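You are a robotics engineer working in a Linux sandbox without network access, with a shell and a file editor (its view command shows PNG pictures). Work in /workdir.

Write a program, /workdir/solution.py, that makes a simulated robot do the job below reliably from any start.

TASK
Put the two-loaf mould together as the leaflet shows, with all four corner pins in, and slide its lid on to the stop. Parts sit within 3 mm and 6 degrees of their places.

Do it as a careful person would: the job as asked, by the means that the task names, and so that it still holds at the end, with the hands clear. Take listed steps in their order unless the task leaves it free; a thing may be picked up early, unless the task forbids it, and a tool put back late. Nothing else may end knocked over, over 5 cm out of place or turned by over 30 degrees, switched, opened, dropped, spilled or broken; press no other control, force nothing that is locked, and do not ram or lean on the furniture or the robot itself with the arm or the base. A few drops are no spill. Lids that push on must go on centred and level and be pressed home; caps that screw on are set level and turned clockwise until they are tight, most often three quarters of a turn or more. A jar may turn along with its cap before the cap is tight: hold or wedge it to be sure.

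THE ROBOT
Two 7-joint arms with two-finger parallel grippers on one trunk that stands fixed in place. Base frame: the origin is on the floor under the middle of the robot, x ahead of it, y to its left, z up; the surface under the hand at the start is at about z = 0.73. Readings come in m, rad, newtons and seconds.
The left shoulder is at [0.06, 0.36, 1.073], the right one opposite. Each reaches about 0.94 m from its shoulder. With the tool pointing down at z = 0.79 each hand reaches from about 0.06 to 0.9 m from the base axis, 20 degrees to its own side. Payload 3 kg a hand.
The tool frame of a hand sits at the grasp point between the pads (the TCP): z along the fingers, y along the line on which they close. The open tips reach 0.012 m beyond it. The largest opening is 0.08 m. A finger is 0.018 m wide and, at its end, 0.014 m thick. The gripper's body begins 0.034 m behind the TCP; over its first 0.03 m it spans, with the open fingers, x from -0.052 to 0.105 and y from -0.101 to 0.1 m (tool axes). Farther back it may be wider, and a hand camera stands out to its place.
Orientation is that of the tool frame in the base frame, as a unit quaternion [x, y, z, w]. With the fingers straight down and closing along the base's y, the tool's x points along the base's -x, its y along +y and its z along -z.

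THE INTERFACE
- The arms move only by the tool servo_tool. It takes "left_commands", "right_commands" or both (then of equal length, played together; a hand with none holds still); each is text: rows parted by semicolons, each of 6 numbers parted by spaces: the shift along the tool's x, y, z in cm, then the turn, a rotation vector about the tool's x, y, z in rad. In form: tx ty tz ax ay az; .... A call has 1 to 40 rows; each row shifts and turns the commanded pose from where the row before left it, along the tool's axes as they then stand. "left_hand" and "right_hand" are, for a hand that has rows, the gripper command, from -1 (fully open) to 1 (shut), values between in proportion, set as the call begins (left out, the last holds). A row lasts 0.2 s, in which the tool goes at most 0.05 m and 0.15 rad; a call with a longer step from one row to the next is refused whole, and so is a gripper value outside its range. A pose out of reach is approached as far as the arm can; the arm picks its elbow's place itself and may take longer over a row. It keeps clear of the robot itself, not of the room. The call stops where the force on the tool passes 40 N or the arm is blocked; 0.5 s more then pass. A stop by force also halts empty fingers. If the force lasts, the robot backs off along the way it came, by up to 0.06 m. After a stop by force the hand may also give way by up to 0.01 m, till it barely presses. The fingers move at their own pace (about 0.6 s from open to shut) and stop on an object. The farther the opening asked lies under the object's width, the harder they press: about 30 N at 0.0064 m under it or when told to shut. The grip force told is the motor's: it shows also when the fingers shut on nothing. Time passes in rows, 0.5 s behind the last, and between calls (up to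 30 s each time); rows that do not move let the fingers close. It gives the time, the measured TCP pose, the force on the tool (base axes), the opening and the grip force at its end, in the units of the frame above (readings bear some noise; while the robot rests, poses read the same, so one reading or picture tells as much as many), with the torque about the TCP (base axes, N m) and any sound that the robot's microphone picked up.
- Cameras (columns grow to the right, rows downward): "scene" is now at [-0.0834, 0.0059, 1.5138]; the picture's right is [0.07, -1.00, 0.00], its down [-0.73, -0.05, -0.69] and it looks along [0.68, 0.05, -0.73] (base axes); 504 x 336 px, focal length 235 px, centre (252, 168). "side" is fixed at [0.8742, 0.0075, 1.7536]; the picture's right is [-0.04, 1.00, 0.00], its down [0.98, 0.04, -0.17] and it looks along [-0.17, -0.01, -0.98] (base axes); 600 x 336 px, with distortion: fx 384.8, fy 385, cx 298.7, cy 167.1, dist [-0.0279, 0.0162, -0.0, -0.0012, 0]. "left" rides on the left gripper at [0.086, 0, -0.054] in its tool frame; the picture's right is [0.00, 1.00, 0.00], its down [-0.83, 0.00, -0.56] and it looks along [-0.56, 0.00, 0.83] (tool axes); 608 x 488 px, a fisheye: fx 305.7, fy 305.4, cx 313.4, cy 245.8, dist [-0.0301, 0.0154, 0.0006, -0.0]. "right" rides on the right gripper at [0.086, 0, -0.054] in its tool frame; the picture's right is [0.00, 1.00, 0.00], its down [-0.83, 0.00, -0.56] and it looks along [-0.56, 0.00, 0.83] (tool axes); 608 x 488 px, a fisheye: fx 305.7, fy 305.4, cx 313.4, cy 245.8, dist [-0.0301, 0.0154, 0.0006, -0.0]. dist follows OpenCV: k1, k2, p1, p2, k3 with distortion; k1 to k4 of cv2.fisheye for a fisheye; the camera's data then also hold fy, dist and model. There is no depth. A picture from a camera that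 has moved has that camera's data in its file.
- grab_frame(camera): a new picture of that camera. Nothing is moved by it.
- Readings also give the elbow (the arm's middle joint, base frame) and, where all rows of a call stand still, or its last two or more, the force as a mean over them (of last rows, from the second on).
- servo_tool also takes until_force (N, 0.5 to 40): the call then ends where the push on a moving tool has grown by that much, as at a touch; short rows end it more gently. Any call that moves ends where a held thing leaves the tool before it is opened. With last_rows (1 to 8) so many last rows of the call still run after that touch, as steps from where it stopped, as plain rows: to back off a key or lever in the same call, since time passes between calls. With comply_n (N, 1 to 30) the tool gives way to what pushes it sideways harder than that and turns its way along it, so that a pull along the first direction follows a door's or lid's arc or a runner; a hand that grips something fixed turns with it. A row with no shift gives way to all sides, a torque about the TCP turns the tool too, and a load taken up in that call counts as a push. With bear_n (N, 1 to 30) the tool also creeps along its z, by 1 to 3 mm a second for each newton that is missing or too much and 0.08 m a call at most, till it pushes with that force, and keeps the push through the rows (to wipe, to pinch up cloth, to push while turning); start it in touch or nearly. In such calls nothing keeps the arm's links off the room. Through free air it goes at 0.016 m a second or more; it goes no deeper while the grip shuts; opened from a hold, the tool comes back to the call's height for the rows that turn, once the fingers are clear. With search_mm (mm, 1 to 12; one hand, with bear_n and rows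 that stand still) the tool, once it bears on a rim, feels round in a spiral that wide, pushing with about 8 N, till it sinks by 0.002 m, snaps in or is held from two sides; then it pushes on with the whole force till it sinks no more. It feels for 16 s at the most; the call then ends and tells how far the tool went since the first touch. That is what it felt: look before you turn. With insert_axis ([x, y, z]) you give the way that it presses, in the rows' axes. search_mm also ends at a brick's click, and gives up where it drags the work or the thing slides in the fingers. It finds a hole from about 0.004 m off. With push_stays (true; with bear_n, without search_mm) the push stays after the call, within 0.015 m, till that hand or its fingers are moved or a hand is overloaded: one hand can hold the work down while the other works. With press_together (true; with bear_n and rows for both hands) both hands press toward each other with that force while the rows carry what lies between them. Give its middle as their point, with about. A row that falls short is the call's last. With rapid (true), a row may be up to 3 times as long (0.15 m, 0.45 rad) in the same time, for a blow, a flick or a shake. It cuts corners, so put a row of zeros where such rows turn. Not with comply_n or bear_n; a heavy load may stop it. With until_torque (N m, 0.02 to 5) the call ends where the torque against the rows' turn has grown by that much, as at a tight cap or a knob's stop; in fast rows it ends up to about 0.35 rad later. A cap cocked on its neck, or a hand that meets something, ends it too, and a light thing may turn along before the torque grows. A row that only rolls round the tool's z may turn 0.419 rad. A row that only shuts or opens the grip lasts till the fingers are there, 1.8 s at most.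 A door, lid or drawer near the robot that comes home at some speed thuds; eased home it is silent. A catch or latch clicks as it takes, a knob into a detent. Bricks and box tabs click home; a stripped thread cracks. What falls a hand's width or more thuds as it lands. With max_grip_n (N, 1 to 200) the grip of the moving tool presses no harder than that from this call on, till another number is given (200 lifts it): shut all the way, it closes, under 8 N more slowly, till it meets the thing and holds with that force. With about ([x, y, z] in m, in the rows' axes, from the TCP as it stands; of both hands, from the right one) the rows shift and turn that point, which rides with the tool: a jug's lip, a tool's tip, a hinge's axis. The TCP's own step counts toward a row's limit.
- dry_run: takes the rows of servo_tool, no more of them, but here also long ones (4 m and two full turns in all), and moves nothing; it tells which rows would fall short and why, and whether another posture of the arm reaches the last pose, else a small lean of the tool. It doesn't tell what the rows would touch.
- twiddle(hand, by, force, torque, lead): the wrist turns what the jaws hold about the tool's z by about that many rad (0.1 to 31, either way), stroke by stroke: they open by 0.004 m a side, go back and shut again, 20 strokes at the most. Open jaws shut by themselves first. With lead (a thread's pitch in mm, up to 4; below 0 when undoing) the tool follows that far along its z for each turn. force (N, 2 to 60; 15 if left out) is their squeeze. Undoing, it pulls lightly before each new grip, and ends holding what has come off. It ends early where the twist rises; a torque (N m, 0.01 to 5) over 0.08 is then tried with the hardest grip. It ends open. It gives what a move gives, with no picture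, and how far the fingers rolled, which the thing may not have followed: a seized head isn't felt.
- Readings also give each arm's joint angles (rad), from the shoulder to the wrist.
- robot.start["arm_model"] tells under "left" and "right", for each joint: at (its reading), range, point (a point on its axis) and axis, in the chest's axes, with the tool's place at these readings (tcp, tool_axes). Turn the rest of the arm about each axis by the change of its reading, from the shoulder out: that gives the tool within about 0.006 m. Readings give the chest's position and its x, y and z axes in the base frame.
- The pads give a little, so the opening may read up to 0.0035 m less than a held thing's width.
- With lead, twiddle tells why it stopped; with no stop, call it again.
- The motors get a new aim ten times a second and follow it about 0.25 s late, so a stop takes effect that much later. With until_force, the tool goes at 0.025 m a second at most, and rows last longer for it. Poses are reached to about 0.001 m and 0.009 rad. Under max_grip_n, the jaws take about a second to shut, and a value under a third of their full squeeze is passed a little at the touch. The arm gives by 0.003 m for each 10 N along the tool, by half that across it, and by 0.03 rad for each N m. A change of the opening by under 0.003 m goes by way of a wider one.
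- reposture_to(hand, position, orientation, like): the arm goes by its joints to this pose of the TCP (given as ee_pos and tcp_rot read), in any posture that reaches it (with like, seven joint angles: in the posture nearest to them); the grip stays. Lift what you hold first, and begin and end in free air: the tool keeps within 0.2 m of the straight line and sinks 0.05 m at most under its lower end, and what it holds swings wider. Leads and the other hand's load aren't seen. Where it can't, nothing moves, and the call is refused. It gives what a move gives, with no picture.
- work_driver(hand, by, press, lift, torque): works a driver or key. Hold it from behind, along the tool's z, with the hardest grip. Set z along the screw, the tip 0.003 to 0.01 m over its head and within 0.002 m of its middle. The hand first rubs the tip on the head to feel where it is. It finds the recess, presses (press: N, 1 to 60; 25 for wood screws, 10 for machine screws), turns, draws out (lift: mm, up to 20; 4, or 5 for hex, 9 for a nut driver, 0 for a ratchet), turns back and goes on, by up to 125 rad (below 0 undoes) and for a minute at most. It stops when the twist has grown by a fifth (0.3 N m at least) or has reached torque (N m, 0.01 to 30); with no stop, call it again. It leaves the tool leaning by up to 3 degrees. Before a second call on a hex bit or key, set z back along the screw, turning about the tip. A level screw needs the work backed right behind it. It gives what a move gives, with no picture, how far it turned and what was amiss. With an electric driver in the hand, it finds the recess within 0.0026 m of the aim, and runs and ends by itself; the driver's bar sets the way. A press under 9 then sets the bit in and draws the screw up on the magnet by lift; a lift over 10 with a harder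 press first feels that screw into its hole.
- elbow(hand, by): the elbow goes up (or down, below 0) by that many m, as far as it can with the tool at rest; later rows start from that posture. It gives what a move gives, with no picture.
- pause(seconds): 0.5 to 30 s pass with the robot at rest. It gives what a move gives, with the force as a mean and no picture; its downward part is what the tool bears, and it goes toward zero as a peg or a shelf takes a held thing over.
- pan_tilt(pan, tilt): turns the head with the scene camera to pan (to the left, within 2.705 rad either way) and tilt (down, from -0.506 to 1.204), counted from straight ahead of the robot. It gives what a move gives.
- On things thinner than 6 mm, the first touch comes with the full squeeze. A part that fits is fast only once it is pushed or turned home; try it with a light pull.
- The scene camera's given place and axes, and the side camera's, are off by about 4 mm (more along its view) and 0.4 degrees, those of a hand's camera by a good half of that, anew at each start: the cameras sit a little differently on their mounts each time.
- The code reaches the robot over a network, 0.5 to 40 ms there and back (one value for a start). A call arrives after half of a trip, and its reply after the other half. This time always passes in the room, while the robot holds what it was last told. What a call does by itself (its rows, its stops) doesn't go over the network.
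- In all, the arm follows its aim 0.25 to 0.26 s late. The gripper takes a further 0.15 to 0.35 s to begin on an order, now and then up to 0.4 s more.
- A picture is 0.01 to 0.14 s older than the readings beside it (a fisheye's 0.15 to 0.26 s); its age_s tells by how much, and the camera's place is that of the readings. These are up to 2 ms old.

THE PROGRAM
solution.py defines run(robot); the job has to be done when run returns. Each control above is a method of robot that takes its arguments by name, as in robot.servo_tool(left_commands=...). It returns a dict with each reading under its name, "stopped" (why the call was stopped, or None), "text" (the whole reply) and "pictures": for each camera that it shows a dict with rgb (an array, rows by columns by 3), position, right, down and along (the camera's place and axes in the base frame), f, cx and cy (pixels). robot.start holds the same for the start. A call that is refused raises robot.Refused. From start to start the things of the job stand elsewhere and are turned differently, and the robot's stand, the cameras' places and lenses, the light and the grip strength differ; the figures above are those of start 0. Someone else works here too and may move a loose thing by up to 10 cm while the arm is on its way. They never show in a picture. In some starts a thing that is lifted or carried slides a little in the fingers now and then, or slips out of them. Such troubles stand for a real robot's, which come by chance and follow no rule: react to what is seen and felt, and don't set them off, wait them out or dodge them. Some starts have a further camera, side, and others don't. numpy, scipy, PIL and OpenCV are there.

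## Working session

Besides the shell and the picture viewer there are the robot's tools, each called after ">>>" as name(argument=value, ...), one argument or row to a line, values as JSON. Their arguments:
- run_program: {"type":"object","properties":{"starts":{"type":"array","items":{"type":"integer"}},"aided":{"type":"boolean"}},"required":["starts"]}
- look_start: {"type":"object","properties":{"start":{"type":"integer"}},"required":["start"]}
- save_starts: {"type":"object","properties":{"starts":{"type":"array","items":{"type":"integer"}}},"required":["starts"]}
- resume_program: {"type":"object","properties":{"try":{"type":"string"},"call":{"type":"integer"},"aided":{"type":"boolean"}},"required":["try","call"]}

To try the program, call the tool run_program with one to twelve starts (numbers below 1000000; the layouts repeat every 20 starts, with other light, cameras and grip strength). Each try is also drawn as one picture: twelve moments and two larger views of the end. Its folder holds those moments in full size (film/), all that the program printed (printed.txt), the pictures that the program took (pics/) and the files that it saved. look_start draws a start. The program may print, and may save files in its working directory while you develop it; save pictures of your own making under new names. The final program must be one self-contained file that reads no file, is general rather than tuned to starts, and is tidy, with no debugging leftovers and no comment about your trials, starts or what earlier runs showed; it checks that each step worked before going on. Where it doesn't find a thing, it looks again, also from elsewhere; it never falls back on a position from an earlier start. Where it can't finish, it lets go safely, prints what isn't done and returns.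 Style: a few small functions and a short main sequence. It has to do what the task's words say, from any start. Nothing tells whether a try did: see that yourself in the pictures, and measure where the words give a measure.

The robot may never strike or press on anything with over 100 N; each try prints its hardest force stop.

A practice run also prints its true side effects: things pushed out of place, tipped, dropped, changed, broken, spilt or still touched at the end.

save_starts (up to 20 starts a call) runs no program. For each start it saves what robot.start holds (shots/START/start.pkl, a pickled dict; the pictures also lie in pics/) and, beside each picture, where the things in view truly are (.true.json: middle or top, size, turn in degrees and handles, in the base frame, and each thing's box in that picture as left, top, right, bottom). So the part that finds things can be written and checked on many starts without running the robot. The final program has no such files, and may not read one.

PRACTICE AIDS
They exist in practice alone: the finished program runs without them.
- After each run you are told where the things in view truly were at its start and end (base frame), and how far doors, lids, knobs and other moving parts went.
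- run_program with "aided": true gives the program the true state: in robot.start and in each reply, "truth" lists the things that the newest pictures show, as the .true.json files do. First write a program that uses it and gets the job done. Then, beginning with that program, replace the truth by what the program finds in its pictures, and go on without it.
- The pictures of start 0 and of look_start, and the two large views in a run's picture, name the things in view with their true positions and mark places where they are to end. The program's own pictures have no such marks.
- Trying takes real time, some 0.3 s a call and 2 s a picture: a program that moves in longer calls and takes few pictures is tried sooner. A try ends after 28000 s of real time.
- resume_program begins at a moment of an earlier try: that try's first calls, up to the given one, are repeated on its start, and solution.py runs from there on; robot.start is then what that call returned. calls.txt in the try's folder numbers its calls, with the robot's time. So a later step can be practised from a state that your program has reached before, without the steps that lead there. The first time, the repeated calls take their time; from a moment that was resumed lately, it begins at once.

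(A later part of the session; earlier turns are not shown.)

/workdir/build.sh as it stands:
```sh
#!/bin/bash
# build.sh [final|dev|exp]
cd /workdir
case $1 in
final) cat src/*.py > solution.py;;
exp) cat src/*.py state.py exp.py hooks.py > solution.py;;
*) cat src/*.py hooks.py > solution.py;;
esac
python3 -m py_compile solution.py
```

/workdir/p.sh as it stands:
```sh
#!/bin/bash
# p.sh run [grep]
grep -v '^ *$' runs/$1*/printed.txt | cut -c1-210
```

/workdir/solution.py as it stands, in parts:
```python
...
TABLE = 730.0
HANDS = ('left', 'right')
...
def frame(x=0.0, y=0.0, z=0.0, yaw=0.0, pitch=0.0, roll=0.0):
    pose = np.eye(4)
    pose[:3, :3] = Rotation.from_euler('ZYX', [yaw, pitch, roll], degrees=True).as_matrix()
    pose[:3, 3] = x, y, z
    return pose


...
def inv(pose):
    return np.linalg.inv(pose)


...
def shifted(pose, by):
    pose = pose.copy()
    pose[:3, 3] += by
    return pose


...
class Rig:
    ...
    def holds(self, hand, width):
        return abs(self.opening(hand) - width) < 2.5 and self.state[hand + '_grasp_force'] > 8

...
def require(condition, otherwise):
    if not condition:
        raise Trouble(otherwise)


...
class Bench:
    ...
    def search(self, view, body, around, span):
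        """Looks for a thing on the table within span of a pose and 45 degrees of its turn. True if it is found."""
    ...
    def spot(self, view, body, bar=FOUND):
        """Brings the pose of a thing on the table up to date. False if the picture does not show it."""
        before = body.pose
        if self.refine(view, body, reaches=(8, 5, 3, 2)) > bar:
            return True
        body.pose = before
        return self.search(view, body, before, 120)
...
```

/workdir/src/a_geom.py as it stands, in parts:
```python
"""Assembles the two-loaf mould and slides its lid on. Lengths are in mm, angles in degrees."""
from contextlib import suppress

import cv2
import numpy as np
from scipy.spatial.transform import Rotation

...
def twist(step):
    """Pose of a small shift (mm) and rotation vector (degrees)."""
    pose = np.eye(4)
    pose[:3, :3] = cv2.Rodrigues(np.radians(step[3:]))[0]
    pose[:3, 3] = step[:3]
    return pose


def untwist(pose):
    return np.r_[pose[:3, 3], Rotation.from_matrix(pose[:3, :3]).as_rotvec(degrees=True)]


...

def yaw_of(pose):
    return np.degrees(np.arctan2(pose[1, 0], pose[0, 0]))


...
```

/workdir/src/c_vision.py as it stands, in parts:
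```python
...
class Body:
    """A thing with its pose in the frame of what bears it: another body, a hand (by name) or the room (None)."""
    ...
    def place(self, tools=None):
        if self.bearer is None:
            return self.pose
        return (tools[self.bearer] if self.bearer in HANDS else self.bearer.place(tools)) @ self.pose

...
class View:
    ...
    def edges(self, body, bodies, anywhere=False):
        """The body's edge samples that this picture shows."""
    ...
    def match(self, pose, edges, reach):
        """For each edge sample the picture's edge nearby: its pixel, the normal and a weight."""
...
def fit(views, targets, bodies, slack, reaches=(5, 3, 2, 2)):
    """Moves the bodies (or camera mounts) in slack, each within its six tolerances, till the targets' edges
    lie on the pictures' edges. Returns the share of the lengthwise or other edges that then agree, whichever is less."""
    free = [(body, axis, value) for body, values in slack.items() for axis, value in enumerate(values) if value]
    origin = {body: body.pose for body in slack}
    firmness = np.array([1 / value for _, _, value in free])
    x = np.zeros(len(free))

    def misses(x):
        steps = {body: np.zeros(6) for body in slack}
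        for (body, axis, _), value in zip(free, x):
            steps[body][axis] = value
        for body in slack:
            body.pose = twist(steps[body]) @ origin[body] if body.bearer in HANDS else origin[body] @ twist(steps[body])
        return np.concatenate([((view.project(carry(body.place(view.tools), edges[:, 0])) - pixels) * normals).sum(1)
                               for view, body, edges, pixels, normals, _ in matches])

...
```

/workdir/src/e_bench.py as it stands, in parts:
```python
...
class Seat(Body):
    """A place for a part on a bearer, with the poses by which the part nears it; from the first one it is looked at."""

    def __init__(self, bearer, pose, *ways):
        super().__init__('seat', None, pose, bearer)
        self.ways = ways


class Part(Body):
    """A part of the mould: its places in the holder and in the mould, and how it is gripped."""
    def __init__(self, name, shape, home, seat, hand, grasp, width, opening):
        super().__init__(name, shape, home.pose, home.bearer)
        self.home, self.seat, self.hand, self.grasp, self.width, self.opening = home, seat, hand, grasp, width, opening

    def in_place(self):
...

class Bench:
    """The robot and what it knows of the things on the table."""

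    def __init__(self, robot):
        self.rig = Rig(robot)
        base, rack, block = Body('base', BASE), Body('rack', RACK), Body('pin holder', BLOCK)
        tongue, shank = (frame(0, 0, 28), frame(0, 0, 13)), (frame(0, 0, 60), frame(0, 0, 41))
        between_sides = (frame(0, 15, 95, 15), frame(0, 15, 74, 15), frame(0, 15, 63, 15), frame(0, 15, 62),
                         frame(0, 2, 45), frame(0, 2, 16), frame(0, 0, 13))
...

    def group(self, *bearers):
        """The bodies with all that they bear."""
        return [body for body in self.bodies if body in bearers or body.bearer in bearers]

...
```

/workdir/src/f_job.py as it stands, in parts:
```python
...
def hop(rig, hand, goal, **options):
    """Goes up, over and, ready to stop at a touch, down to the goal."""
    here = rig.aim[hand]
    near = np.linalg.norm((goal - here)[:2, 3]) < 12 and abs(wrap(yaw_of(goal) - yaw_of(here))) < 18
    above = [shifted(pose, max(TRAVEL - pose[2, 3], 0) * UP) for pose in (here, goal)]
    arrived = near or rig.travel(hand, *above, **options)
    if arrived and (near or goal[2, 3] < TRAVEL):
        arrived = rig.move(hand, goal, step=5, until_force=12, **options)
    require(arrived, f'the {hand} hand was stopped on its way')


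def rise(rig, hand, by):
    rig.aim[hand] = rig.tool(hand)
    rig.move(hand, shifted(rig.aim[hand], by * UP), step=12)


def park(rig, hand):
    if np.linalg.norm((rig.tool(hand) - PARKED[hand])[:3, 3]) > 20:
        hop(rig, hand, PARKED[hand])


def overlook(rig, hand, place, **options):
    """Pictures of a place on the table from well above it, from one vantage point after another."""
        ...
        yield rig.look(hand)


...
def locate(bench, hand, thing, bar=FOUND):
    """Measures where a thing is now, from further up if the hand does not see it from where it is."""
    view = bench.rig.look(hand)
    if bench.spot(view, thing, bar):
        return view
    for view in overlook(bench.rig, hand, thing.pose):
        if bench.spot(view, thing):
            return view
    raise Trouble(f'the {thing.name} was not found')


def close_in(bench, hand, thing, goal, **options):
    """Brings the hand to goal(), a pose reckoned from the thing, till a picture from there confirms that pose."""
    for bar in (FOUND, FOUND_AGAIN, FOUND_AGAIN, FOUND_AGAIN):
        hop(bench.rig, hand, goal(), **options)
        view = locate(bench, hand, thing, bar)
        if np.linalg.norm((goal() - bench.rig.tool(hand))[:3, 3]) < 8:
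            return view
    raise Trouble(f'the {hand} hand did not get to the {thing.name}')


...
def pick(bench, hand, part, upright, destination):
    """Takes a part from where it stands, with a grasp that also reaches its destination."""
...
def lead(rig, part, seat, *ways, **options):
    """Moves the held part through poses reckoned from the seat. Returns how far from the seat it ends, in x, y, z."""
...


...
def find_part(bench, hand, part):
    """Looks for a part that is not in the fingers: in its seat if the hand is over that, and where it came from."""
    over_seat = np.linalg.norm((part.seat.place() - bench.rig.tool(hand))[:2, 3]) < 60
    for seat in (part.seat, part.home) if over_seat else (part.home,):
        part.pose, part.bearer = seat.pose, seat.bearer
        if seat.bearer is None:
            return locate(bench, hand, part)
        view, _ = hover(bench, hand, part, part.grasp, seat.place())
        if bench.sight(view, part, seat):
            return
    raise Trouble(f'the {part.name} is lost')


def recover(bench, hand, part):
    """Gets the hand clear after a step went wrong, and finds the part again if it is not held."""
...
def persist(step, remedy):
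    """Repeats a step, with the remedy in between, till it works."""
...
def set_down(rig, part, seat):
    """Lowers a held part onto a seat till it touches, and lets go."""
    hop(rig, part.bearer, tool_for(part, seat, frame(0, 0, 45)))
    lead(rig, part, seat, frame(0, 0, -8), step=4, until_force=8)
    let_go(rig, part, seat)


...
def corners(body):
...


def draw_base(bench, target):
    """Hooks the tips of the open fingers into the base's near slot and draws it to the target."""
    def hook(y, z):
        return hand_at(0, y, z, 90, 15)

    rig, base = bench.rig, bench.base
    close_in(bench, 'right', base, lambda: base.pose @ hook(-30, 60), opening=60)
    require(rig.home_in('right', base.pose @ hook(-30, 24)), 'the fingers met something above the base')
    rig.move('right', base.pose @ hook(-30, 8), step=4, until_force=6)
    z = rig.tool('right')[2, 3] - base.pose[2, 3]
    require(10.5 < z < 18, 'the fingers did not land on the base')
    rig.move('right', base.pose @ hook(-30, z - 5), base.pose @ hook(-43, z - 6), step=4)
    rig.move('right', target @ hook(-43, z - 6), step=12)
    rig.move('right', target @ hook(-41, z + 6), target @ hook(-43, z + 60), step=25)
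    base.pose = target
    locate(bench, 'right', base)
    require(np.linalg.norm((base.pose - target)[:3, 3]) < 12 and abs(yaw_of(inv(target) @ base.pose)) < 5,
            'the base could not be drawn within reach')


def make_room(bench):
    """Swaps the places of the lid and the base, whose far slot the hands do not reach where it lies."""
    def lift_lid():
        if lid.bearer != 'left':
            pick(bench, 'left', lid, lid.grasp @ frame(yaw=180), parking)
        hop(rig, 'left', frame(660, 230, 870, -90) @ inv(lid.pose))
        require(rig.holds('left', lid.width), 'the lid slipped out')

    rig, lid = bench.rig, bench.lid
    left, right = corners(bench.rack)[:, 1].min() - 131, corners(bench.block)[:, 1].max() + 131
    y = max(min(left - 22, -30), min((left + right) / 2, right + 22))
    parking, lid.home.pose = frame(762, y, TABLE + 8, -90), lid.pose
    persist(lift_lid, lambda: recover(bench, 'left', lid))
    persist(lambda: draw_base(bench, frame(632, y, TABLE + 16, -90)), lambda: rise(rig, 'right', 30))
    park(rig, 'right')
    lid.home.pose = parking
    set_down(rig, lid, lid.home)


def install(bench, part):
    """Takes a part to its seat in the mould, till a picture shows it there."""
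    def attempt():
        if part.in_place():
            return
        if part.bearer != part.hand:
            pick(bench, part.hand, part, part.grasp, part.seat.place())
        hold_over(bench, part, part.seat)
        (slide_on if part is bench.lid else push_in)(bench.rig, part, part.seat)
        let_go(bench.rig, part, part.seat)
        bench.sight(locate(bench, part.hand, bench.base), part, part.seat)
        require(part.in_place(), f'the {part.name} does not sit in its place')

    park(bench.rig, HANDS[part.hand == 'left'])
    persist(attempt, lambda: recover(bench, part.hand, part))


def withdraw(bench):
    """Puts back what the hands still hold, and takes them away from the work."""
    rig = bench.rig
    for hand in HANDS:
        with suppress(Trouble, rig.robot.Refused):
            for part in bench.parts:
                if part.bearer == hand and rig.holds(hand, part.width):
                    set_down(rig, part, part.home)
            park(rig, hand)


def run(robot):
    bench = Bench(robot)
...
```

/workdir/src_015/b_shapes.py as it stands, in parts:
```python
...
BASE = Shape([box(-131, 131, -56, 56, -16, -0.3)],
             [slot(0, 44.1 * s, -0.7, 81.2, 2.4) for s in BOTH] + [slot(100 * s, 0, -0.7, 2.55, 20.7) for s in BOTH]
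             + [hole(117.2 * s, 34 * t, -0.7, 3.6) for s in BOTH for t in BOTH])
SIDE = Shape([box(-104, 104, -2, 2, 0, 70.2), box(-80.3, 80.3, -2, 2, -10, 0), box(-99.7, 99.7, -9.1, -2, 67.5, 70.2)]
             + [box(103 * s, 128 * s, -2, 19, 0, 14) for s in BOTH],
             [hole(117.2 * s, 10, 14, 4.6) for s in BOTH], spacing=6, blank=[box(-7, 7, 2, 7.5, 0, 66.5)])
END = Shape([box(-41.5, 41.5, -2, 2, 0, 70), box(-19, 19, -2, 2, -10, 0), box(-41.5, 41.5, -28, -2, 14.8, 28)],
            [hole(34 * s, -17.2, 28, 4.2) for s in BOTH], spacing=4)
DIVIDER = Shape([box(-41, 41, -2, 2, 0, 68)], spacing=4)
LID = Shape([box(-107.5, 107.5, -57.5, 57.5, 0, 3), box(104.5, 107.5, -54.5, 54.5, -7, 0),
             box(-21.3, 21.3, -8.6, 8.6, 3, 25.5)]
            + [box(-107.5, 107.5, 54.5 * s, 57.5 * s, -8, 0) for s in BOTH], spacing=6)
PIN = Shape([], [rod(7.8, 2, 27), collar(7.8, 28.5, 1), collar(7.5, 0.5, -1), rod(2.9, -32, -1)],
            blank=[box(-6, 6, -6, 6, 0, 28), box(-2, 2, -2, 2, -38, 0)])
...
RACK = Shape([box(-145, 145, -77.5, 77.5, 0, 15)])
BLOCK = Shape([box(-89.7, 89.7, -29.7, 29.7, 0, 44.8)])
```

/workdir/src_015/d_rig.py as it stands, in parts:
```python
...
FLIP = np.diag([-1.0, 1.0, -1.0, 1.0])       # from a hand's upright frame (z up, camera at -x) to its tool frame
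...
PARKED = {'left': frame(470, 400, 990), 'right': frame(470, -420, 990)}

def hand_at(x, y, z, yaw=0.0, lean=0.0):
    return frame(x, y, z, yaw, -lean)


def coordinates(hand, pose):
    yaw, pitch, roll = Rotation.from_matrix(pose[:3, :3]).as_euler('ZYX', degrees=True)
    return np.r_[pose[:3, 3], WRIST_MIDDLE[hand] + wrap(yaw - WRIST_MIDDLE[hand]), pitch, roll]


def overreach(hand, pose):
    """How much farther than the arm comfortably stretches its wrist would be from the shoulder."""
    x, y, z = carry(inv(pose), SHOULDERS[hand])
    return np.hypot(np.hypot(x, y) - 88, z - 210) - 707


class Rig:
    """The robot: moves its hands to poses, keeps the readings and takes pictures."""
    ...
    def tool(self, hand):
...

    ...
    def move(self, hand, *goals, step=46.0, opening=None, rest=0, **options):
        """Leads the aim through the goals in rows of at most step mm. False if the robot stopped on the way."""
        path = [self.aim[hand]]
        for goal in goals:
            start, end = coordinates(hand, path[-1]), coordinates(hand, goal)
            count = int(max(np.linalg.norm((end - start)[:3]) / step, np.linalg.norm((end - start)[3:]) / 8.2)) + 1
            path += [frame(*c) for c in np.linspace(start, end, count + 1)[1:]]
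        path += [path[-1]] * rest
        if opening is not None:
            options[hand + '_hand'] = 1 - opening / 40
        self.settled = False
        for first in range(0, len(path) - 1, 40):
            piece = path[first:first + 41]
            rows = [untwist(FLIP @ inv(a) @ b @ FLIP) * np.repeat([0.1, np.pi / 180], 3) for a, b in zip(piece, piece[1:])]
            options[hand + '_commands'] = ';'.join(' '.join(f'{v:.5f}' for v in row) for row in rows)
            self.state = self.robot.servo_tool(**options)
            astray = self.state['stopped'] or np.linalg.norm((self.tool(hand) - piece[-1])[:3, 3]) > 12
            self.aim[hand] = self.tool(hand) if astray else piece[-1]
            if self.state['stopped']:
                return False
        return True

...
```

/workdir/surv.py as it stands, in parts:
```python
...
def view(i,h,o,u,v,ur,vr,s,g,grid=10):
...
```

```bash
cd /workdir && ./p.sh 017_start10 | tail -12 | cut -c1-260; for d in runs/01[467]*; do echo "$d $(grep -A14 'TRUE black sliding lid' $d/printed.txt | grep -E '^  #' | awk '/touch/{f=1} f&&n++<3' | sed -E 's/.* r \[([^ ]*) ([^ ]*) ([^ ]*) [^]]*\] (e[^|]*)\|[^]]*\] (F[^]]*\]) (T[^]]*\]).*/z\3 \4] \5/' | tr '\n' ' ')"; done; ./p.sh 017_start2 | sed -n 146,170p | grep -v refine| cut -c1-260
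```

```text
    refine base 0.31 [-0.68  7.77  0.    0.    0.   -5.67] -> [ 756.8   -75.12 -100.67]
  !TROUBLE the base was not found
Stopped: the base was not found. Not in place: near side, far side, left end, right end, pin 1, pin 2, pin 3, pin 4, divider, lid
== withdraw
  #115 t175/425 l [655.1 -36.4 909.9 -3.0 -14.2 0.1] e[7.3 79.6 -0.1|0.7 -0.1 0.1] F[-0.1 0.3 -2.7] T[0.03 0.00 -0.02] w44.2 g20 
  #116 t177/428 l [654.3 -39.2 908.8 -3.0 -14.2 0.1] e[6.5 76.8 105.9|0.7 -0.1 0.1] F[-0.2 0.3 -3.5] T[-0.01 0.00 0.00] w44.2 g21 
  #118 t179/436 l [654.4 -45.0 897.5 -3.0 -14.2 0.1] e[6.6 71.0 147.6|0.7 -0.1 0.1] F[-0.1 0.7 -3.4] T[0.01 0.02 0.01] w44.2 g21 
   lead [-71.31   2.11 139.6 ]
  #119 t180/439 l [654.4 -44.9 897.6 -3.0 -14.2 0.1] e[0.0 0.1 0.1|0.0 0.0 0.0] F[-0.6 0.2 0.0] T[-0.01 0.01 0.02] w61.8 g0  heard: thud
  #120 t182/441 l [654.6 -45.3 958.1 -3.0 -14.2 0.1] e[0.2 -0.4 0.5|0.0 0.0 0.0] F[0.4 0.1 -0.4] T[0.03 0.00 0.01] w61.8 g0 
  #121 t185/445 l [470.7 405.2 989.8 -0.3 -0.2 -0.2] e[0.7 5.2 -0.2|-0.3 -0.2 -0.2] F[-0.3 0.5 0.1] T[0.00 0.00 0.00] w61.8 g0 
  #122 t187/448 r [467.6 -414.7 989.5 0.1 0.2 0.2] e[-2.4 5.3 -0.5|0.1 0.2 0.2] F[0.4 0.2 -0.7] T[-0.05 0.07 0.00] w59.9 g0 
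runs/014_start0 z760.3 e[0.6 0.7 6.3] F[-1.1 1.0 1.5] z758.9 e[1.7 -0.4 4.6] F[3.2 0.8 6.0] z758.7 e[2.6 0.1 4.4] F[5.9 -0.7 7.7] 
runs/014_start2 z760.3 e[0.3 0.4 6.3] F[0.8 0.0 1.2] z759.2 e[1.3 0.1 4.9] F[0.3 -1.9 9.6] z758.7 e[3.3 -0.1 4.4] F[5.9 -0.9 7.2] 
runs/014_start6 z841.1 e[0.6 -7.3 0.3] F[0.3 -1.0 -2.7] z840.9 e[-0.4 0.3 0.1] F[0.7 -0.3 -2.2] z834.3 e[0.3 0.7 1.8] F[-0.6 0.0 -2.3] 
runs/014_start7 z760.1 e[0.9 -0.0 6.1] F[0.1 0.1 0.3] z759.0 e[1.3 -0.3 4.9] F[0.5 -1.7 9.1] z758.5 e[2.0 -2.0 4.4] F[5.2 -0.5 6.7] 
runs/014_start8 z760.3 e[1.1 -0.0 6.3] F[-0.3 0.0 1.4] z758.8 e[0.7 0.1 4.5] F[4.4 -0.6 4.0] z758.7 e[1.8 0.9 4.4] F[5.5 -0.8 5.8] 
runs/014_start9 z760.2 e[-0.3 0.5 6.2] F[0.2 -0.7 0.1] z759.4 e[2.6 0.0 5.2] F[2.9 0.3 7.1] z758.6 e[2.4 -0.3 4.4] F[2.9 -1.2 5.6] 
runs/016_start0 z760.2 e[0.5 0.8 6.2] F[-0.3 -0.5 0.2] z759.0 e[1.5 -0.2 4.8] F[2.5 0.2 6.7] z758.7 e[1.9 1.2 4.5] F[5.1 -0.9 6.6] 
runs/016_start13 z760.0 e[0.9 0.2 6.0] F[-0.3 0.0 1.3] z758.9 e[0.7 0.6 4.9] F[1.4 -1.8 5.8] z758.7 e[2.5 -0.5 4.7] F[5.1 0.5 4.5] 
runs/016_start14 z760.3 e[0.1 0.5 6.3] F[-0.4 1.3 0.2] z759.0 e[2.7 -0.4 4.7] F[1.9 -0.8 7.7] z758.7 e[4.2 0.4 4.4] F[3.6 -1.4 7.6] 
runs/016_start15 z760.2 e[0.2 -0.3 6.2] F[-0.2 0.4 0.7] z759.3 e[1.3 1.0 5.1] F[2.5 -0.3 8.4] z758.7 e[3.2 0.3 4.5] F[4.9 -1.3 8.9] 
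runs/016_start2 z760.3 e[0.5 0.2 6.3] F[0.1 0.4 -0.5] z758.9 e[1.5 -0.3 4.6] F[2.1 -1.0 6.9] z758.5 e[2.8 -0.1 4.2] F[5.3 -0.7 8.5] 
runs/016_start9 z760.1 e[0.4 0.6 6.1] F[0.3 -0.9 1.1] z759.5 e[2.7 -0.1 5.4] F[2.7 -0.3 8.7] z758.6 e[2.9 -1.7 4.5] F[4.8 -1.1 8.2] 
runs/017_start10 z760.1 e[-0.2 1.0 6.1] F[0.2 -0.2 0.9] z759.2 e[1.9 -1.4 5.1] F[1.2 -1.1 7.5] z754.6 e[1.2 -1.7 0.5] F[0.4 0.0 -0.2] 
runs/017_start11 z760.1 e[0.9 -0.6 6.1] F[-0.2 0.5 0.3] z758.8 e[0.7 0.7 4.7] F[1.3 0.4 7.3] z758.7 e[1.0 0.4 4.6] F[3.3 -1.6 8.6] 
runs/017_start12 z760.4 e[0.8 1.2 6.4] F[-1.0 0.1 0.1] z759.4 e[1.8 -1.0 5.0] F[4.0 -1.2 7.1] z758.6 e[3.2 0.2 4.2] F[4.8 -1.4 7.5] 
runs/017_start16 z760.1 e[0.1 0.9 6.1] F[0.4 -0.5 1.1] z759.2 e[3.1 -1.3 5.1] F[3.4 -1.2 9.0] z758.9 e[2.7 -1.6 4.8] F[3.9 -0.3 4.5] 
runs/017_start17 z760.1 e[0.6 0.2 6.1] F[-0.3 -0.1 0.8] z759.5 e[2.9 0.6 5.4] F[1.9 -0.5 8.2] z758.5 e[3.6 -1.1 4.4] F[5.6 -0.9 10.1] 
runs/017_start18 z760.4 e[0.2 0.1 6.4] F[0.4 0.4 0.1] z758.6 e[0.8 0.1 4.2] F[3.2 0.0 7.8] z758.6 e[2.0 0.4 4.2] F[4.6 0.7 9.0] 
runs/017_start19 z760.3 e[-0.7 -0.4 6.3] F[0.3 -0.5 1.5] z759.3 e[3.4 1.5 5.0] F[0.9 0.8 7.9] z758.5 e[4.6 0.2 4.2] F[4.1 -1.0 6.5] 
runs/017_start2 z760.1 e[0.2 0.7 6.1] F[-0.2 0.2 -0.6] z759.1 e[2.2 -1.5 5.0] F[2.1 0.3 6.9] z758.7 e[2.5 -0.9 4.6] F[5.0 -1.7 10.3] 
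runs/017_start20 z760.3 e[0.6 -0.6 6.3] F[-0.9 -0.1 0.1] z759.5 e[2.4 1.0 5.2] F[2.3 0.8 9.9] z758.5 e[2.2 3.1 4.2] F[3.2 -1.1 11.2] 
runs/017_start22 z760.2 e[0.3 0.4 6.2] F[-0.6 1.1 0.1] z759.2 e[2.4 0.9 5.0] F[1.8 -0.5 9.1] z758.6 e[3.9 2.1 4.4] F[5.0 -0.5 8.5] 
runs/017_start26 z760.3 e[-1.0 0.4 6.3] F[-0.2 -0.8 0.8] z758.9 e[1.2 0.4 4.6] F[0.5 -2.2 10.0] z758.8 e[3.0 -1.3 4.5] F[6.8 -0.8 8.7] 
runs/017_start29 z760.2 e[0.4 0.4 6.2] F[-0.4 0.8 0.2] z759.1 e[1.2 0.1 4.9] F[1.9 1.0 6.9] z758.8 e[1.4 -0.9 4.6] F[3.4 -1.5 5.6] 
runs/017_start2/printed.txt:  #78 t144/318 l [631.5 175.8 848.9 -193.1 -0.1 0.1] e[-0.6 -0.7 0.3|-0.1 -0.1 0.1] F[0.1 -0.7 -1.2] T[0.01 0.03 0.03] w20.0 g0 
runs/017_start2/printed.txt:  shot 11 left #80
runs/017_start2/printed.txt:  #81 t147/324 l [630.4 176.6 819.0 -193.1 -0.1 0.1] e[-1.4 0.0 0.4|0.1 -0.1 0.1] F[0.1 -1.1 0.9] T[-0.01 -0.02 -0.01] w20.0 g0 
runs/017_start2/printed.txt:  #82 t148/325 l [631.2 176.7 818.8 -193.1 -0.1 0.1] e[-0.6 0.1 0.2|0.1 -0.1 0.1] F[-0.3 0.0 -0.2] T[0.00 0.02 0.05] w20.0 g0 
runs/017_start2/printed.txt:  #83 t150/328 l [631.5 176.7 788.4 -193.1 -0.1 0.1] e[-0.3 0.1 -0.2|0.1 -0.1 0.1] F[0.8 0.3 0.1] T[0.00 -0.04 0.01] w20.0 g0 
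runs/017_start2/printed.txt:  #84 t151/330 l [631.5 176.6 788.5 -193.0 -0.1 0.1] e[-0.3 0.0 -0.1|0.2 -0.1 0.1] F[0.2 0.0 0.1] T[0.05 0.00 0.00] w3.9 g28 
runs/017_start2/printed.txt:  #85 t153/333 l [631.6 176.8 833.0 -193.0 -0.1 0.1] e[-0.2 0.2 -0.6|0.2 -0.1 0.1] F[-0.1 -0.4 -1.9] T[0.01 0.03 0.01] w3.2 g27 
runs/017_start2/printed.txt:  #86 t154/335 l [631.5 175.0 876.5 -193.2 0.6 0.0] e[-0.5 157.0 -33.5|-208.1 0.7 0.0] F[-1.7 -1.8 1.4] T[0.09 -0.08 0.00] w0.0 g22 stopped in row 3 (left hand): the held thing left 
runs/017_start2/printed.txt:  !TROUBLE the left hand was stopped on its way
runs/017_start2/printed.txt:== recover left end
runs/017_start2/printed.txt:  #87 t155/336 l [631.8 176.0 874.0 -193.2 0.3 -0.0] e[0.3 1.0 -2.5|-0.0 -0.2 -0.1] F[-0.4 0.4 0.1] T[-0.03 -0.04 0.01] w19.9 g0 
runs/017_start2/printed.txt:  #88 t156/338 l [631.6 177.1 914.3 -193.1 0.4 0.1] e[-0.2 1.1 0.3|0.1 0.0 0.1] F[-1.0 -0.5 -0.3] T[-0.01 0.01 0.00] w19.9 g0 
runs/017_start2/printed.txt:  #89 t159/341 l [632.0 175.5 848.7 -193.2 0.3 -0.0] e[0.2 -1.1 0.1|-0.1 0.3 -0.0] F[-0.6 0.0 0.2] T[0.01 0.00 -0.01] w19.9 g0 
runs/017_start2/printed.txt:  shot 12 left #91
runs/017_start2/printed.txt:   sight left end ok
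runs/017_start2/printed.txt:  #92 t162/345 l [632.1 175.6 848.8 -193.2 0.3 -0.0] e[0.1 -1.2 0.2|-0.0 0.3 -0.0] F[-0.4 0.2 0.7] T[-0.01 0.02 -0.02] w19.9 g0 
runs/017_start2/printed.txt:  shot 13 left #94
runs/017_start2/printed.txt:  #95 t165/352 l [632.2 175.9 818.6 -193.2 0.4 0.1] e[0.2 -0.9 0.0|-0.1 0.4 0.1] F[-0.1 -0.6 0.7] T[0.01 -0.01 -0.03] w19.9 g0 
runs/017_start2/printed.txt:  #96 t166/353 l [632.5 177.1 818.4 -193.2 -0.1 0.2] e[0.5 0.3 -0.2|-0.1 -0.1 0.2] F[-0.6 0.1 -0.7] T[0.01 0.00 0.01] w19.9 g0 
runs/017_start2/printed.txt:  #97 t168/355 l [632.3 176.4 788.7 -193.2 -0.1 0.2] e[0.3 -0.4 0.1|-0.1 -0.1 0.2] F[0.5 0.6 0.3] T[-0.01 0.03 0.01] w19.9 g0 
runs/017_start2/printed.txt:  #98 t169/357 l [632.4 176.4 788.7 -193.2 -0.1 0.1] e[0.4 -0.4 0.1|-0.1 -0.1 0.1] F[0.4 -0.4 0.4] T[0.01 -0.01 0.03] w4.1 g27 
```

View /workdir/runs/017_start29/film.png

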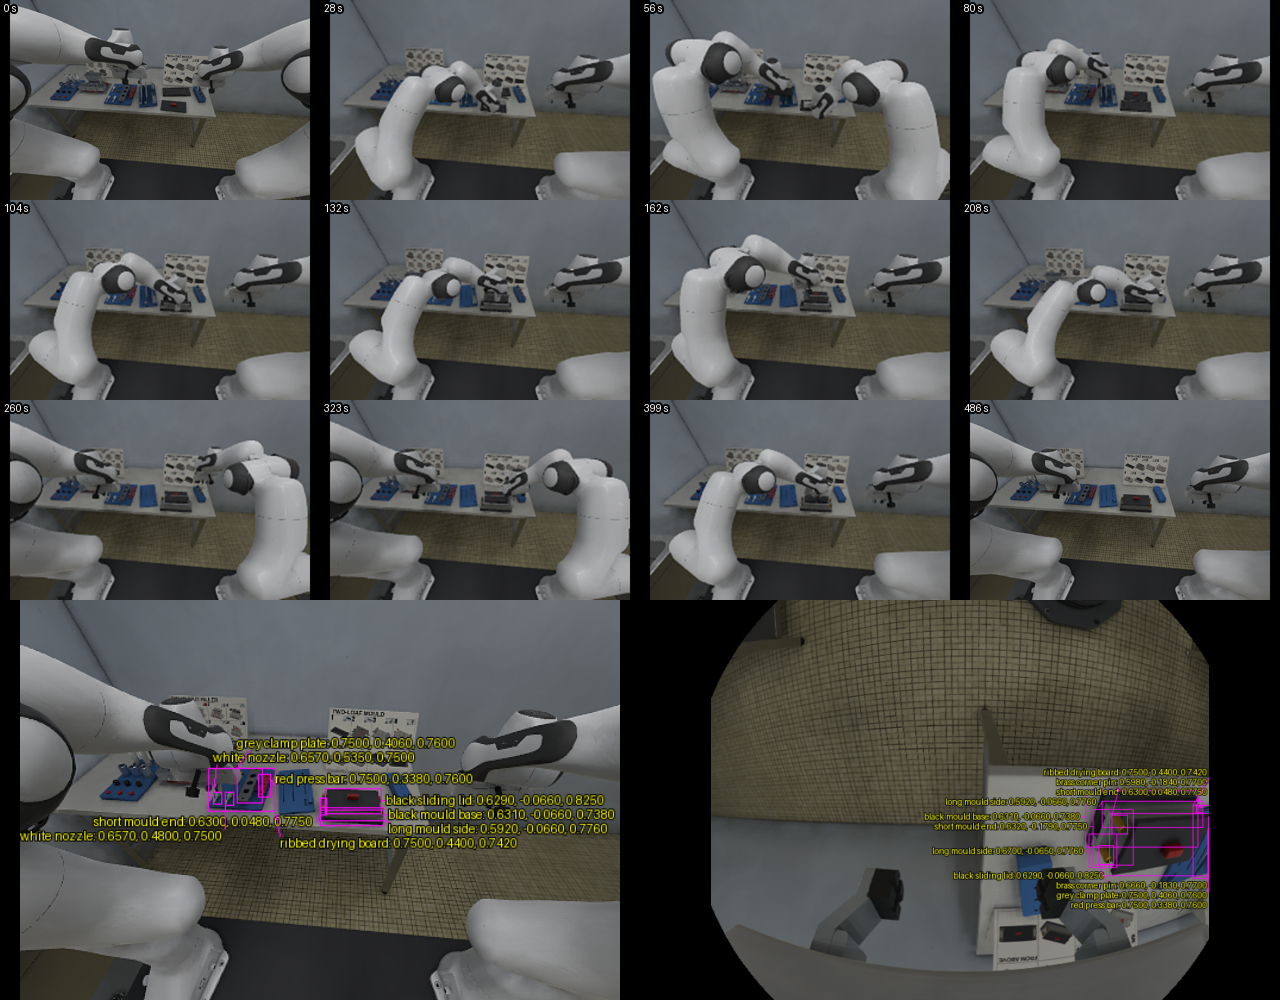

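```bash
cd /workdir && for d in runs/01[67]*; do python3 - $d <<'EOF'
import sys,re
L=open(sys.argv[1]+'/printed.txt').read().split('\n');out=[];sec='';lo={}
for i,l in enumerate(L):
    if l.startswith('=='): sec=l[3:]
    if l.startswith('  shot') and sec!='survey':
        j=i+1
        while 'TRUE' in L[j]: j+=1
        m=re.match(r'\s+refine (.*) (\d\.\d\d) \[([^\]]*)\]',L[j])
        if m:
            q=float(m[2]);d=[float(x) for x in m[3].split()]
            if q<0.6 or max(map(abs,d))>3.5: out.append(f'{sec[-9:]}:{m[1]} {q} {max(map(abs,d)):.1f}')
    if 'sight' in l and 'ok' in l:
        m=re.match(r'\s+refine (.*) (\d\.\d\d) \[([^\]]*)\]',L[i-1]);d=[abs(float(x)) for x in m[3].split()]
        if float(m[2])<0.62 or max(d[:3])>1.3 or max(d[3:])>1.6: out.append(f'SIGHT {m[1]} {m[2]} {max(d[:3])} {max(d[3:])}')
print(sys.argv[1][5:],' | '.join(out)[:400])
EOF
done
```

```text
016_start0 stall lid:lid 0.44 1.8
016_start13 make_room:base 0.89 4.0 | stall lid:lid 0.42 1.5 | stall lid:base 0.59 2.0
016_start14 stall lid:lid 0.41 2.4
016_start15 make_room:base 0.55 1.0 | stall lid:lid 0.4 2.5
016_start2 cover lid:base 0.58 0.7 | stall lid:lid 0.4 1.9 | stall lid:lid 0.49 0.2 | cover lid:base 0.36 0.4 | cover lid:base 0.34 1.5 | cover lid:base 0.36 1.1 | cover lid:base 0.5 1.0
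016_start9 stall lid:lid 0.47 1.2 | stall lid:lid 0.5 1.2 | stall lid:lid 0.5 2.1
017_start10 make_room:base 0.08 10.8 | make_room:base 0.06 5.7 | make_room:base 0.09 13.6 | make_room:base 0.1 15.8 | make_room:base 0.1 7.9 | make_room:base 0.06 12.2 | make_room:base 0.08 14.2 | make_room:base 0.1 15.9 | make_room:base 0.11 6.1 | make_room:base 0.08 7.9 | make_room:base 0.06 13.2 | make_room:base 0.07 15.2 | make_room:base 0.13 8.2 | make_room:base 0.07 8.8 | make_room:base 0.05 15.7 | make
017_start11 make_room:base 0.19 6.8 | SIGHT divider 0.60 0.4 0.23 | stall lid:lid 0.4 1.7 | stall lid:lid 0.55 0.8
017_start12 SIGHT divider 0.60 0.14 0.07 | stall lid:lid 0.54 1.7 | stall lid:lid 0.53 0.7
017_start16 SIGHT divider 0.60 0.1 0.06 | stall lid:lid 0.41 2.4
017_start17 make_room:base 0.87 5.8 | SIGHT divider 0.60 0.25 0.14
017_start18 SIGHT divider 0.60 0.2 0.11
017_start19 make_room:base 0.79 8.2 | SIGHT divider 0.60 0.21 0.12
017_start2 SIGHT divider 0.60 0.08 0.04 | stall lid:lid 0.43 3.2 | stall lid:lid 0.49 0.8
017_start20 SIGHT divider 0.60 0.28 0.16 | stall lid:lid 0.58 0.9
017_start22 SIGHT divider 0.60 0.05 0.16 | stall lid:lid 0.57 1.3
017_start26 make_room:base 0.87 8.4 | SIGHT divider 0.60 0.23 0.14
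017_start29 SIGHT divider 0.60 0.18 0.05 | stall lid:lid 0.4 2.7
```

```bash
cd /workdir && python3 - <<'EOF'
p='/workdir/src/f_job.py';s=open(p).read()
s=s.replace('''    for view in overlook(bench.rig, hand, thing.pose):
        if bench.spot(view, thing):
            return view
''','''    for view in overlook(bench.rig, hand, thing.pose):
        if bench.search(view, thing, thing.pose, 230):
            return view
''')
s=s.replace('''    lead(rig, part, seat, frame(0, 0, -8), step=4, until_force=8)
    let_go''','''    offset = lead(rig, part, seat, frame(0, 0, -8), step=4, until_force=8)
    require(np.linalg.norm(offset) < 25, f'the {part.name} could not be set down')
    let_go''')
a=s.index('def make_room');b=s.index('def install')
s=s[:a]+'''def working_place(bench):
    """Where both hands reach all of the base: near the front of the table, between the rack and the pin holder."""
    left, right = corners(bench.rack)[:, 1].min() - 131, corners(bench.block)[:, 1].max() + 131
    return frame(632, max(min(left - 22, -30), min((left + right) / 2, right + 22)), TABLE + 16, -90)


def make_room(bench):
    """Swaps the places of the lid and the base, whose far slot the hands do not reach where it lies."""
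    def hold_lid_aside():
        if lid.bearer is None:
            pick(bench, 'left', lid, lid.grasp @ frame(yaw=180), behind)
        hop(rig, 'left', frame(660, 230, 870, -90) @ inv(lid.pose))
        require(rig.holds('left', lid.width), 'the lid slipped out')

    def lay_lid_behind():
        if lid.bearer is None:
            hold_lid_aside()
        set_down(rig, lid, lid.home)
        locate(bench, 'left', lid)
        require(np.linalg.norm((lid.pose - behind)[:3, 3]) < 12, 'the lid does not lie behind the base')

    rig, lid, target = bench.rig, bench.lid, working_place(bench)
    behind, lid.home.pose = shifted(target, (130, 0, -8)), lid.pose
    persist(hold_lid_aside, lambda: recover(bench, 'left', lid))
    persist(lambda: draw_base(bench, target), lambda: rise(rig, 'right', 30))
    park(rig, 'right')
    lid.home.pose = behind
    persist(lay_lid_behind, lambda: recover(bench, 'left', lid))


'''+s[b:]
a=s.index('def withdraw');b=s.index('def run')
s=s[:a]+'''def withdraw(bench):
    """Takes the hands away from the work, an empty one first; the other puts back what it still holds."""
    rig = bench.rig
    held = {part.bearer: part for part in bench.parts if part.bearer in HANDS and rig.holds(part.bearer, part.width)}
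    for hand in sorted(HANDS, key=lambda hand: hand in held):
        with suppress(Trouble, rig.robot.Refused):
            if hand in held:
                set_down(rig, held[hand], held[hand].home)
            park(rig, hand)


'''+s[b:]
open(p,'w').write(s)
EOF
./build.sh final; awk 'length>120{print FILENAME": "FNR": "length}' src/*.py; python3 -m pyflakes solution.py 2>&1 | head; wc -l solution.py; ./p.sh 017_start11 | sed -n 42,62p | cut -c1-200
```

```text
src/c_vision.py: 133: 121
src/d_rig.py: 73: 123
src/e_bench.py: 50: 126
src/e_bench.py: 61: 121
python3.13: No module named pyflakes
908 solution.py
  #24 t48/88 r [813.2 -101.5 770.6 16.1 -15.0 -0.0] e[1.4 1.0 0.6|0.2 0.0 -0.0] F[0.5 -0.4 -0.6] T[-0.03 -0.03 0.03] w60.1 g0 
  #25 t49/89 r [811.5 -102.8 770.6 16.1 -15.0 -0.0] e[-0.3 -0.3 0.6|0.2 0.0 -0.0] F[0.1 0.1 -0.2] T[0.00 0.02 -0.03] w60.1 g0 
  #26 t51/93 r [812.7 -103.1 760.1 16.1 -15.0 -0.0] e[0.9 -0.6 6.1|0.2 0.0 -0.0] F[-0.2 0.5 0.3] T[-0.02 0.01 -0.01] w60.1 g0 stopped in row 5 (right hand): touch
  #27 t52/97 r [800.0 -105.4 758.8 15.8 -15.7 0.2] e[0.7 0.7 4.7|-0.2 -0.7 0.2] F[1.3 0.4 7.3] T[-0.04 -0.03 0.03] w60.1 g0 
  #28 t57/110 r [590.0 -29.6 758.7 0.0 -15.9 0.0] e[1.0 0.4 4.6|0.0 -0.9 -0.0] F[3.3 -1.6 8.6] T[-0.15 -0.04 0.02] w60.3 g0 
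  #29 t58/113 r [585.7 -30.1 820.6 0.1 -15.4 0.1] e[-3.3 -0.1 0.5|0.1 -0.4 0.1] F[-0.4 -0.2 0.3] T[-0.01 0.03 0.03] w60.0 g0 
  shot 4 right #31
      TRUE black mould base [631. -41. 738.] yaw -90.0 tilt 0
      TRUE white nozzle [657. 480. 750.] yaw -90.0 tilt 90
    refine base 0.19 [-6.76 -0.83  0.    0.    0.   -0.25] -> [631.17 -23.24 -90.25]
    refine base 0.79 [ 1.08 -3.93  0.    0.    0.   -0.31] -> [631.07 -40.08 -90.31]
    refine base 0.19 [-4.05  2.16  0.    0.    0.    2.3 ] -> [634.67 -41.27 -95.2 ]
    refine base 0.15 [-1.45  0.31  0.    0.    0.   -0.98] -> [632.12 -40.52 -83.48]
    refine base 0.15 [3.89 0.09 0.   0.   0.   0.86] -> [625.42 -39.84 -99.14]
  #32 t63/127 r [466.9 -421.2 988.7 -0.2 -0.3 0.5] e[-3.1 -1.2 -1.3|-0.2 -0.3 0.5] F[-0.3 0.5 -0.2] T[-0.03 0.01 0.01] w60.0 g0 
  #33 t65/132 l [762.4 -29.9 909.9 -0.1 -5.4 0.4] e[0.2 0.1 -0.1|-0.1 0.3 0.4] F[0.1 -0.4 -2.5] T[-0.01 0.03 0.00] w43.8 g42 
  #34 t70/141 l [761.5 -28.3 801.3 0.0 -5.8 -0.2] e[-0.7 1.7 -0.5|0.0 -0.1 -0.2] F[-0.3 -0.5 -3.2] T[0.01 0.01 0.00] w43.8 g44 
  #35 t73/149 l [761.2 -28.3 756.9 -0.1 -5.8 -0.2] e[-1.0 1.7 8.1|-0.1 -0.1 -0.2] F[0.1 -0.7 -3.6] T[0.05 0.02 -0.02] w43.8 g43 stopped in row 14 (left hand): touch
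   lead [-1.63 -1.    0.1 ]
  #36 t74/150 l [761.3 -28.2 757.1 -0.1 -5.8 -0.2] e[0.1 0.1 0.2|0.0 0.0 0.0] F[0.4 0.1 0.1] T[0.02 0.00 0.02] w61.8 g0 
  #37 t76/152 l [760.9 -28.1 817.6 -0.1 -5.8 -0.2] e[-0.4 0.1 0.5|0.0 0.0 0.0] F[-0.3 -0.9 -0.3] T[0.00 -0.01 0.04] w61.8 g0 
```

```bash
cd /workdir && python3 - <<'EOF'
p='/workdir/src/f_job.py';s=open(p).read()
s=s.replace("lid.grasp @ frame(yaw=180), behind)","lid.grasp @ frame(yaw=180), target @ behind)")
s=s.replace("require(np.linalg.norm((lid.pose - behind)[:3, 3]) < 12,","require(distance(lid.pose, lid.home.pose) < 12,")
s=s.replace('''    rig, lid, target = bench.rig, bench.lid, working_place(bench)
    behind, lid.home.pose = shifted(target, (130, 0, -8)), lid.pose
''','''    rig, lid, target, behind = bench.rig, bench.lid, working_place(bench), frame(0, 130, -8)
    lid.home.pose = lid.pose
''')
s=s.replace("    lid.home.pose = behind\n","    lid.home.pose = bench.base.pose @ behind\n")
s=s.replace("np.linalg.norm((rig.tool(hand) - PARKED[hand])[:3, 3])","distance(rig.tool(hand), PARKED[hand])")
s=s.replace("np.linalg.norm((goal() - bench.rig.tool(hand))[:3, 3])","distance(goal(), bench.rig.tool(hand))")
s=s.replace("np.linalg.norm((base.pose - target)[:3, 3])","distance(base.pose, target)")
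s=s.replace("np.linalg.norm((goal - here)[:2, 3]) < 12","distance(goal, here, level=True) < 12")
s=s.replace("np.linalg.norm((part.seat.place() - bench.rig.tool(hand))[:2, 3])","distance(part.seat.place(), bench.rig.tool(hand), level=True)")
open(p,'w').write(s)

p='/workdir/src/a_geom.py';s=open(p).read()
s=s.replace('''def yaw_of''','''def distance(a, b, level=False):
    return np.linalg.norm((a - b)[:2 if level else 3, 3])


def yaw_of''')
s=s.replace('''"""Assembles the two-loaf mould and slides its lid on. Lengths are in mm, angles in degrees."""''','''"""Assembles the two-loaf mould and slides its lid on.

Things are found and measured by fitting the edges of their shapes to the pictures of the hand cameras. The base is
drawn to where the hands reach all of it; then each part is picked, measured in the fingers, put in and looked at.
Lengths are in mm, angles in degrees, and poses are 4 x 4 matrices.
"""''')
open(p,'w').write(s)

p='/workdir/src/c_vision.py';s=open(p).read()
old=s[s.index("        for body in slack:\n            body.pose = twist"):s.index("        return np.concatenate([((view.project")]
s=s.replace(old,'''        for body, step in steps.items():
            body.pose = twist(step) @ origin[body] if body.bearer in HANDS else origin[body] @ twist(step)
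''')
open(p,'w').write(s)

p='/workdir/src/d_rig.py';s=open(p).read()
old=s[s.index("            piece = path[first"):s.index("            self.state = self.robot.servo_tool")]
s=s.replace(old,'''            piece = path[first:first + 41]
            options[hand + '_commands'] = ';'.join(map(row, piece, piece[1:]))
''')
s=s.replace("np.linalg.norm((self.tool(hand) - piece[-1])[:3, 3]) > 12","distance(self.tool(hand), piece[-1]) > 12")
s=s.replace('''def overreach''','''def row(start, end):
    """The servo row that leads from one pose of a hand to another."""
    step = untwist(FLIP @ inv(start) @ end @ FLIP)
    return ' '.join(f'{value:.5f}' for value in (*step[:3] / 10, *np.radians(step[3:])))


def overreach''')
s=s.replace('''def hand_at(x, y, z, yaw=0.0, lean=0.0):
''','''def hand_at(x, y, z, yaw=0.0, lean=0.0):
    """A pose of a hand whose fingers point down, or by lean away from its camera."""
''')
s=s.replace('''def coordinates(hand, pose):
''','''def coordinates(hand, pose):
    """Place and angles of a hand, with the yaw counted within the range of its wrist."""
''')
open(p,'w').write(s)

p='/workdir/src/e_bench.py';s=open(p).read()
a=s.index('class Bench:');b=s.index('    def group')
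s=s[:a]+'''def kit(base, rack, block):
    """The parts in the order of the leaflet."""
    tongue, shank = (frame(0, 0, 28), frame(0, 0, 13)), (frame(0, 0, 60), frame(0, 0, 41))
    between_sides = (frame(0, 15, 95, 15), frame(0, 15, 74, 15), frame(0, 15, 63, 15), frame(0, 15, 62),
                     frame(0, 2, 45), frame(0, 2, 16), frame(0, 0, 13))
    sides = [Part(name, SIDE, Seat(rack, frame(0, y, 15.6)), Seat(base, frame(yaw=yaw) @ frame(0, -44), *tongue),
                  'left', frame(0, 2.5, 55, yaw), width=9, opening=30)
             for name, y, yaw in (('near side', 56, 0), ('far side', 12, 180))]
    ends = [Part(name, END, Seat(rack, frame(94 * s, -40, 15.6)),
                 Seat(base, frame(100 * s, 0, 0, 90 * s), *between_sides),
                 'left', frame(x, 0, 43, 180), width=4, opening=20)
            for name, s, x in (('left end', -1, 0), ('right end', 1, -18))]
    pins = [Part(f'pin {k + 1}', PIN, Seat(block, frame(45 * k - 67.5, 0, 45)),
                 Seat(base, frame(117.2 * s, 34 * t, 28, 180), *shank),
                 'right', frame(0, 0, 17), width=15.6, opening=32)
            for k, (s, t) in enumerate([(-1, 1), (-1, -1), (1, 1), (1, -1)])]
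    divider = Part('divider', DIVIDER, Seat(rack, frame(0, -45, 5)),
                   Seat(base, frame(yaw=90), frame(0, 0, 105), frame(0, 0, 73)),
                   'left', frame(0, 0, 43), width=4, opening=20)
    lid = Part('lid', LID, Seat(None, None), Seat(base, frame(0, 0, 70), frame(220, 0, 22), frame(220, 0, 5.3)),
               'right', frame(0, 0, 19.5, -90), width=44, opening=62)
    return [*sides, *ends, *pins, divider, lid]


class Bench:
    """The robot and what it knows of the things on the table."""

    def __init__(self, robot):
        self.rig = Rig(robot)
        self.base, self.rack, self.block = Body('base', BASE), Body('rack', RACK), Body('pin holder', BLOCK)
        self.parts = kit(self.base, self.rack, self.block)
        self.lid = self.parts[-1]
        self.bodies = [self.base, self.rack, self.block, *self.parts]

'''+s[b:]
s=s.replace('''        self.home, self.seat, self.hand, self.grasp, self.width, self.opening = home, seat, hand, grasp, width, opening
''','''        self.home, self.seat = home, seat
        self.hand, self.grasp, self.width, self.opening = hand, grasp, width, opening
''')
s=s.replace('''"""A place for a part on a bearer, with the poses by which the part nears it; from the first one it is looked at."""''','''"""A place for a part on a bearer, with the poses by which the part nears it; it is looked at from the first."""''')
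open(p,'w').write(s)
EOF
./build.sh final; awk 'length>120{print FILENAME": "FNR": "length}' src/*.py; python3 t.py 017_start29 end
```

```text
src/c_vision.py: 133: 121
017_start29 12 left end   0.90 [  0.1  -0.1 -27.4  -0.1  -0.    0.1] [ -0.2   0.4 -27.5] [-0.3  0.5 -0. ] 0 1.1s
017_start29 15 right end  0.95 [ 0.   0.1  0.1 -0.   0.  -0. ] [-0.7  0.5  0.3] [-0.8  0.5  0.3] 0 0.9s
```

```bash
cd /workdir && sed -n 133p src/c_vision.py && python3 - <<'EOF'
p='/workdir/src/c_vision.py';s=open(p).read()
s=s.replace('''    """Moves the bodies (or camera mounts) in slack, each within its six tolerances, till the targets' edges
    lie on the pictures' edges. Returns the share of the lengthwise or other edges that then agree, whichever is less."""''','''    """Moves the bodies (or camera mounts) in slack, each within its six tolerances, till the targets' edges lie on
    the pictures' edges. Returns the share of the lengthwise or other edges that then agree, whichever is less."""''')
open(p,'w').write(s)
EOF
./build.sh dev
```

```text
    lie on the pictures' edges. Returns the share of the lengthwise or other edges that then agree, whichever is less."""
```

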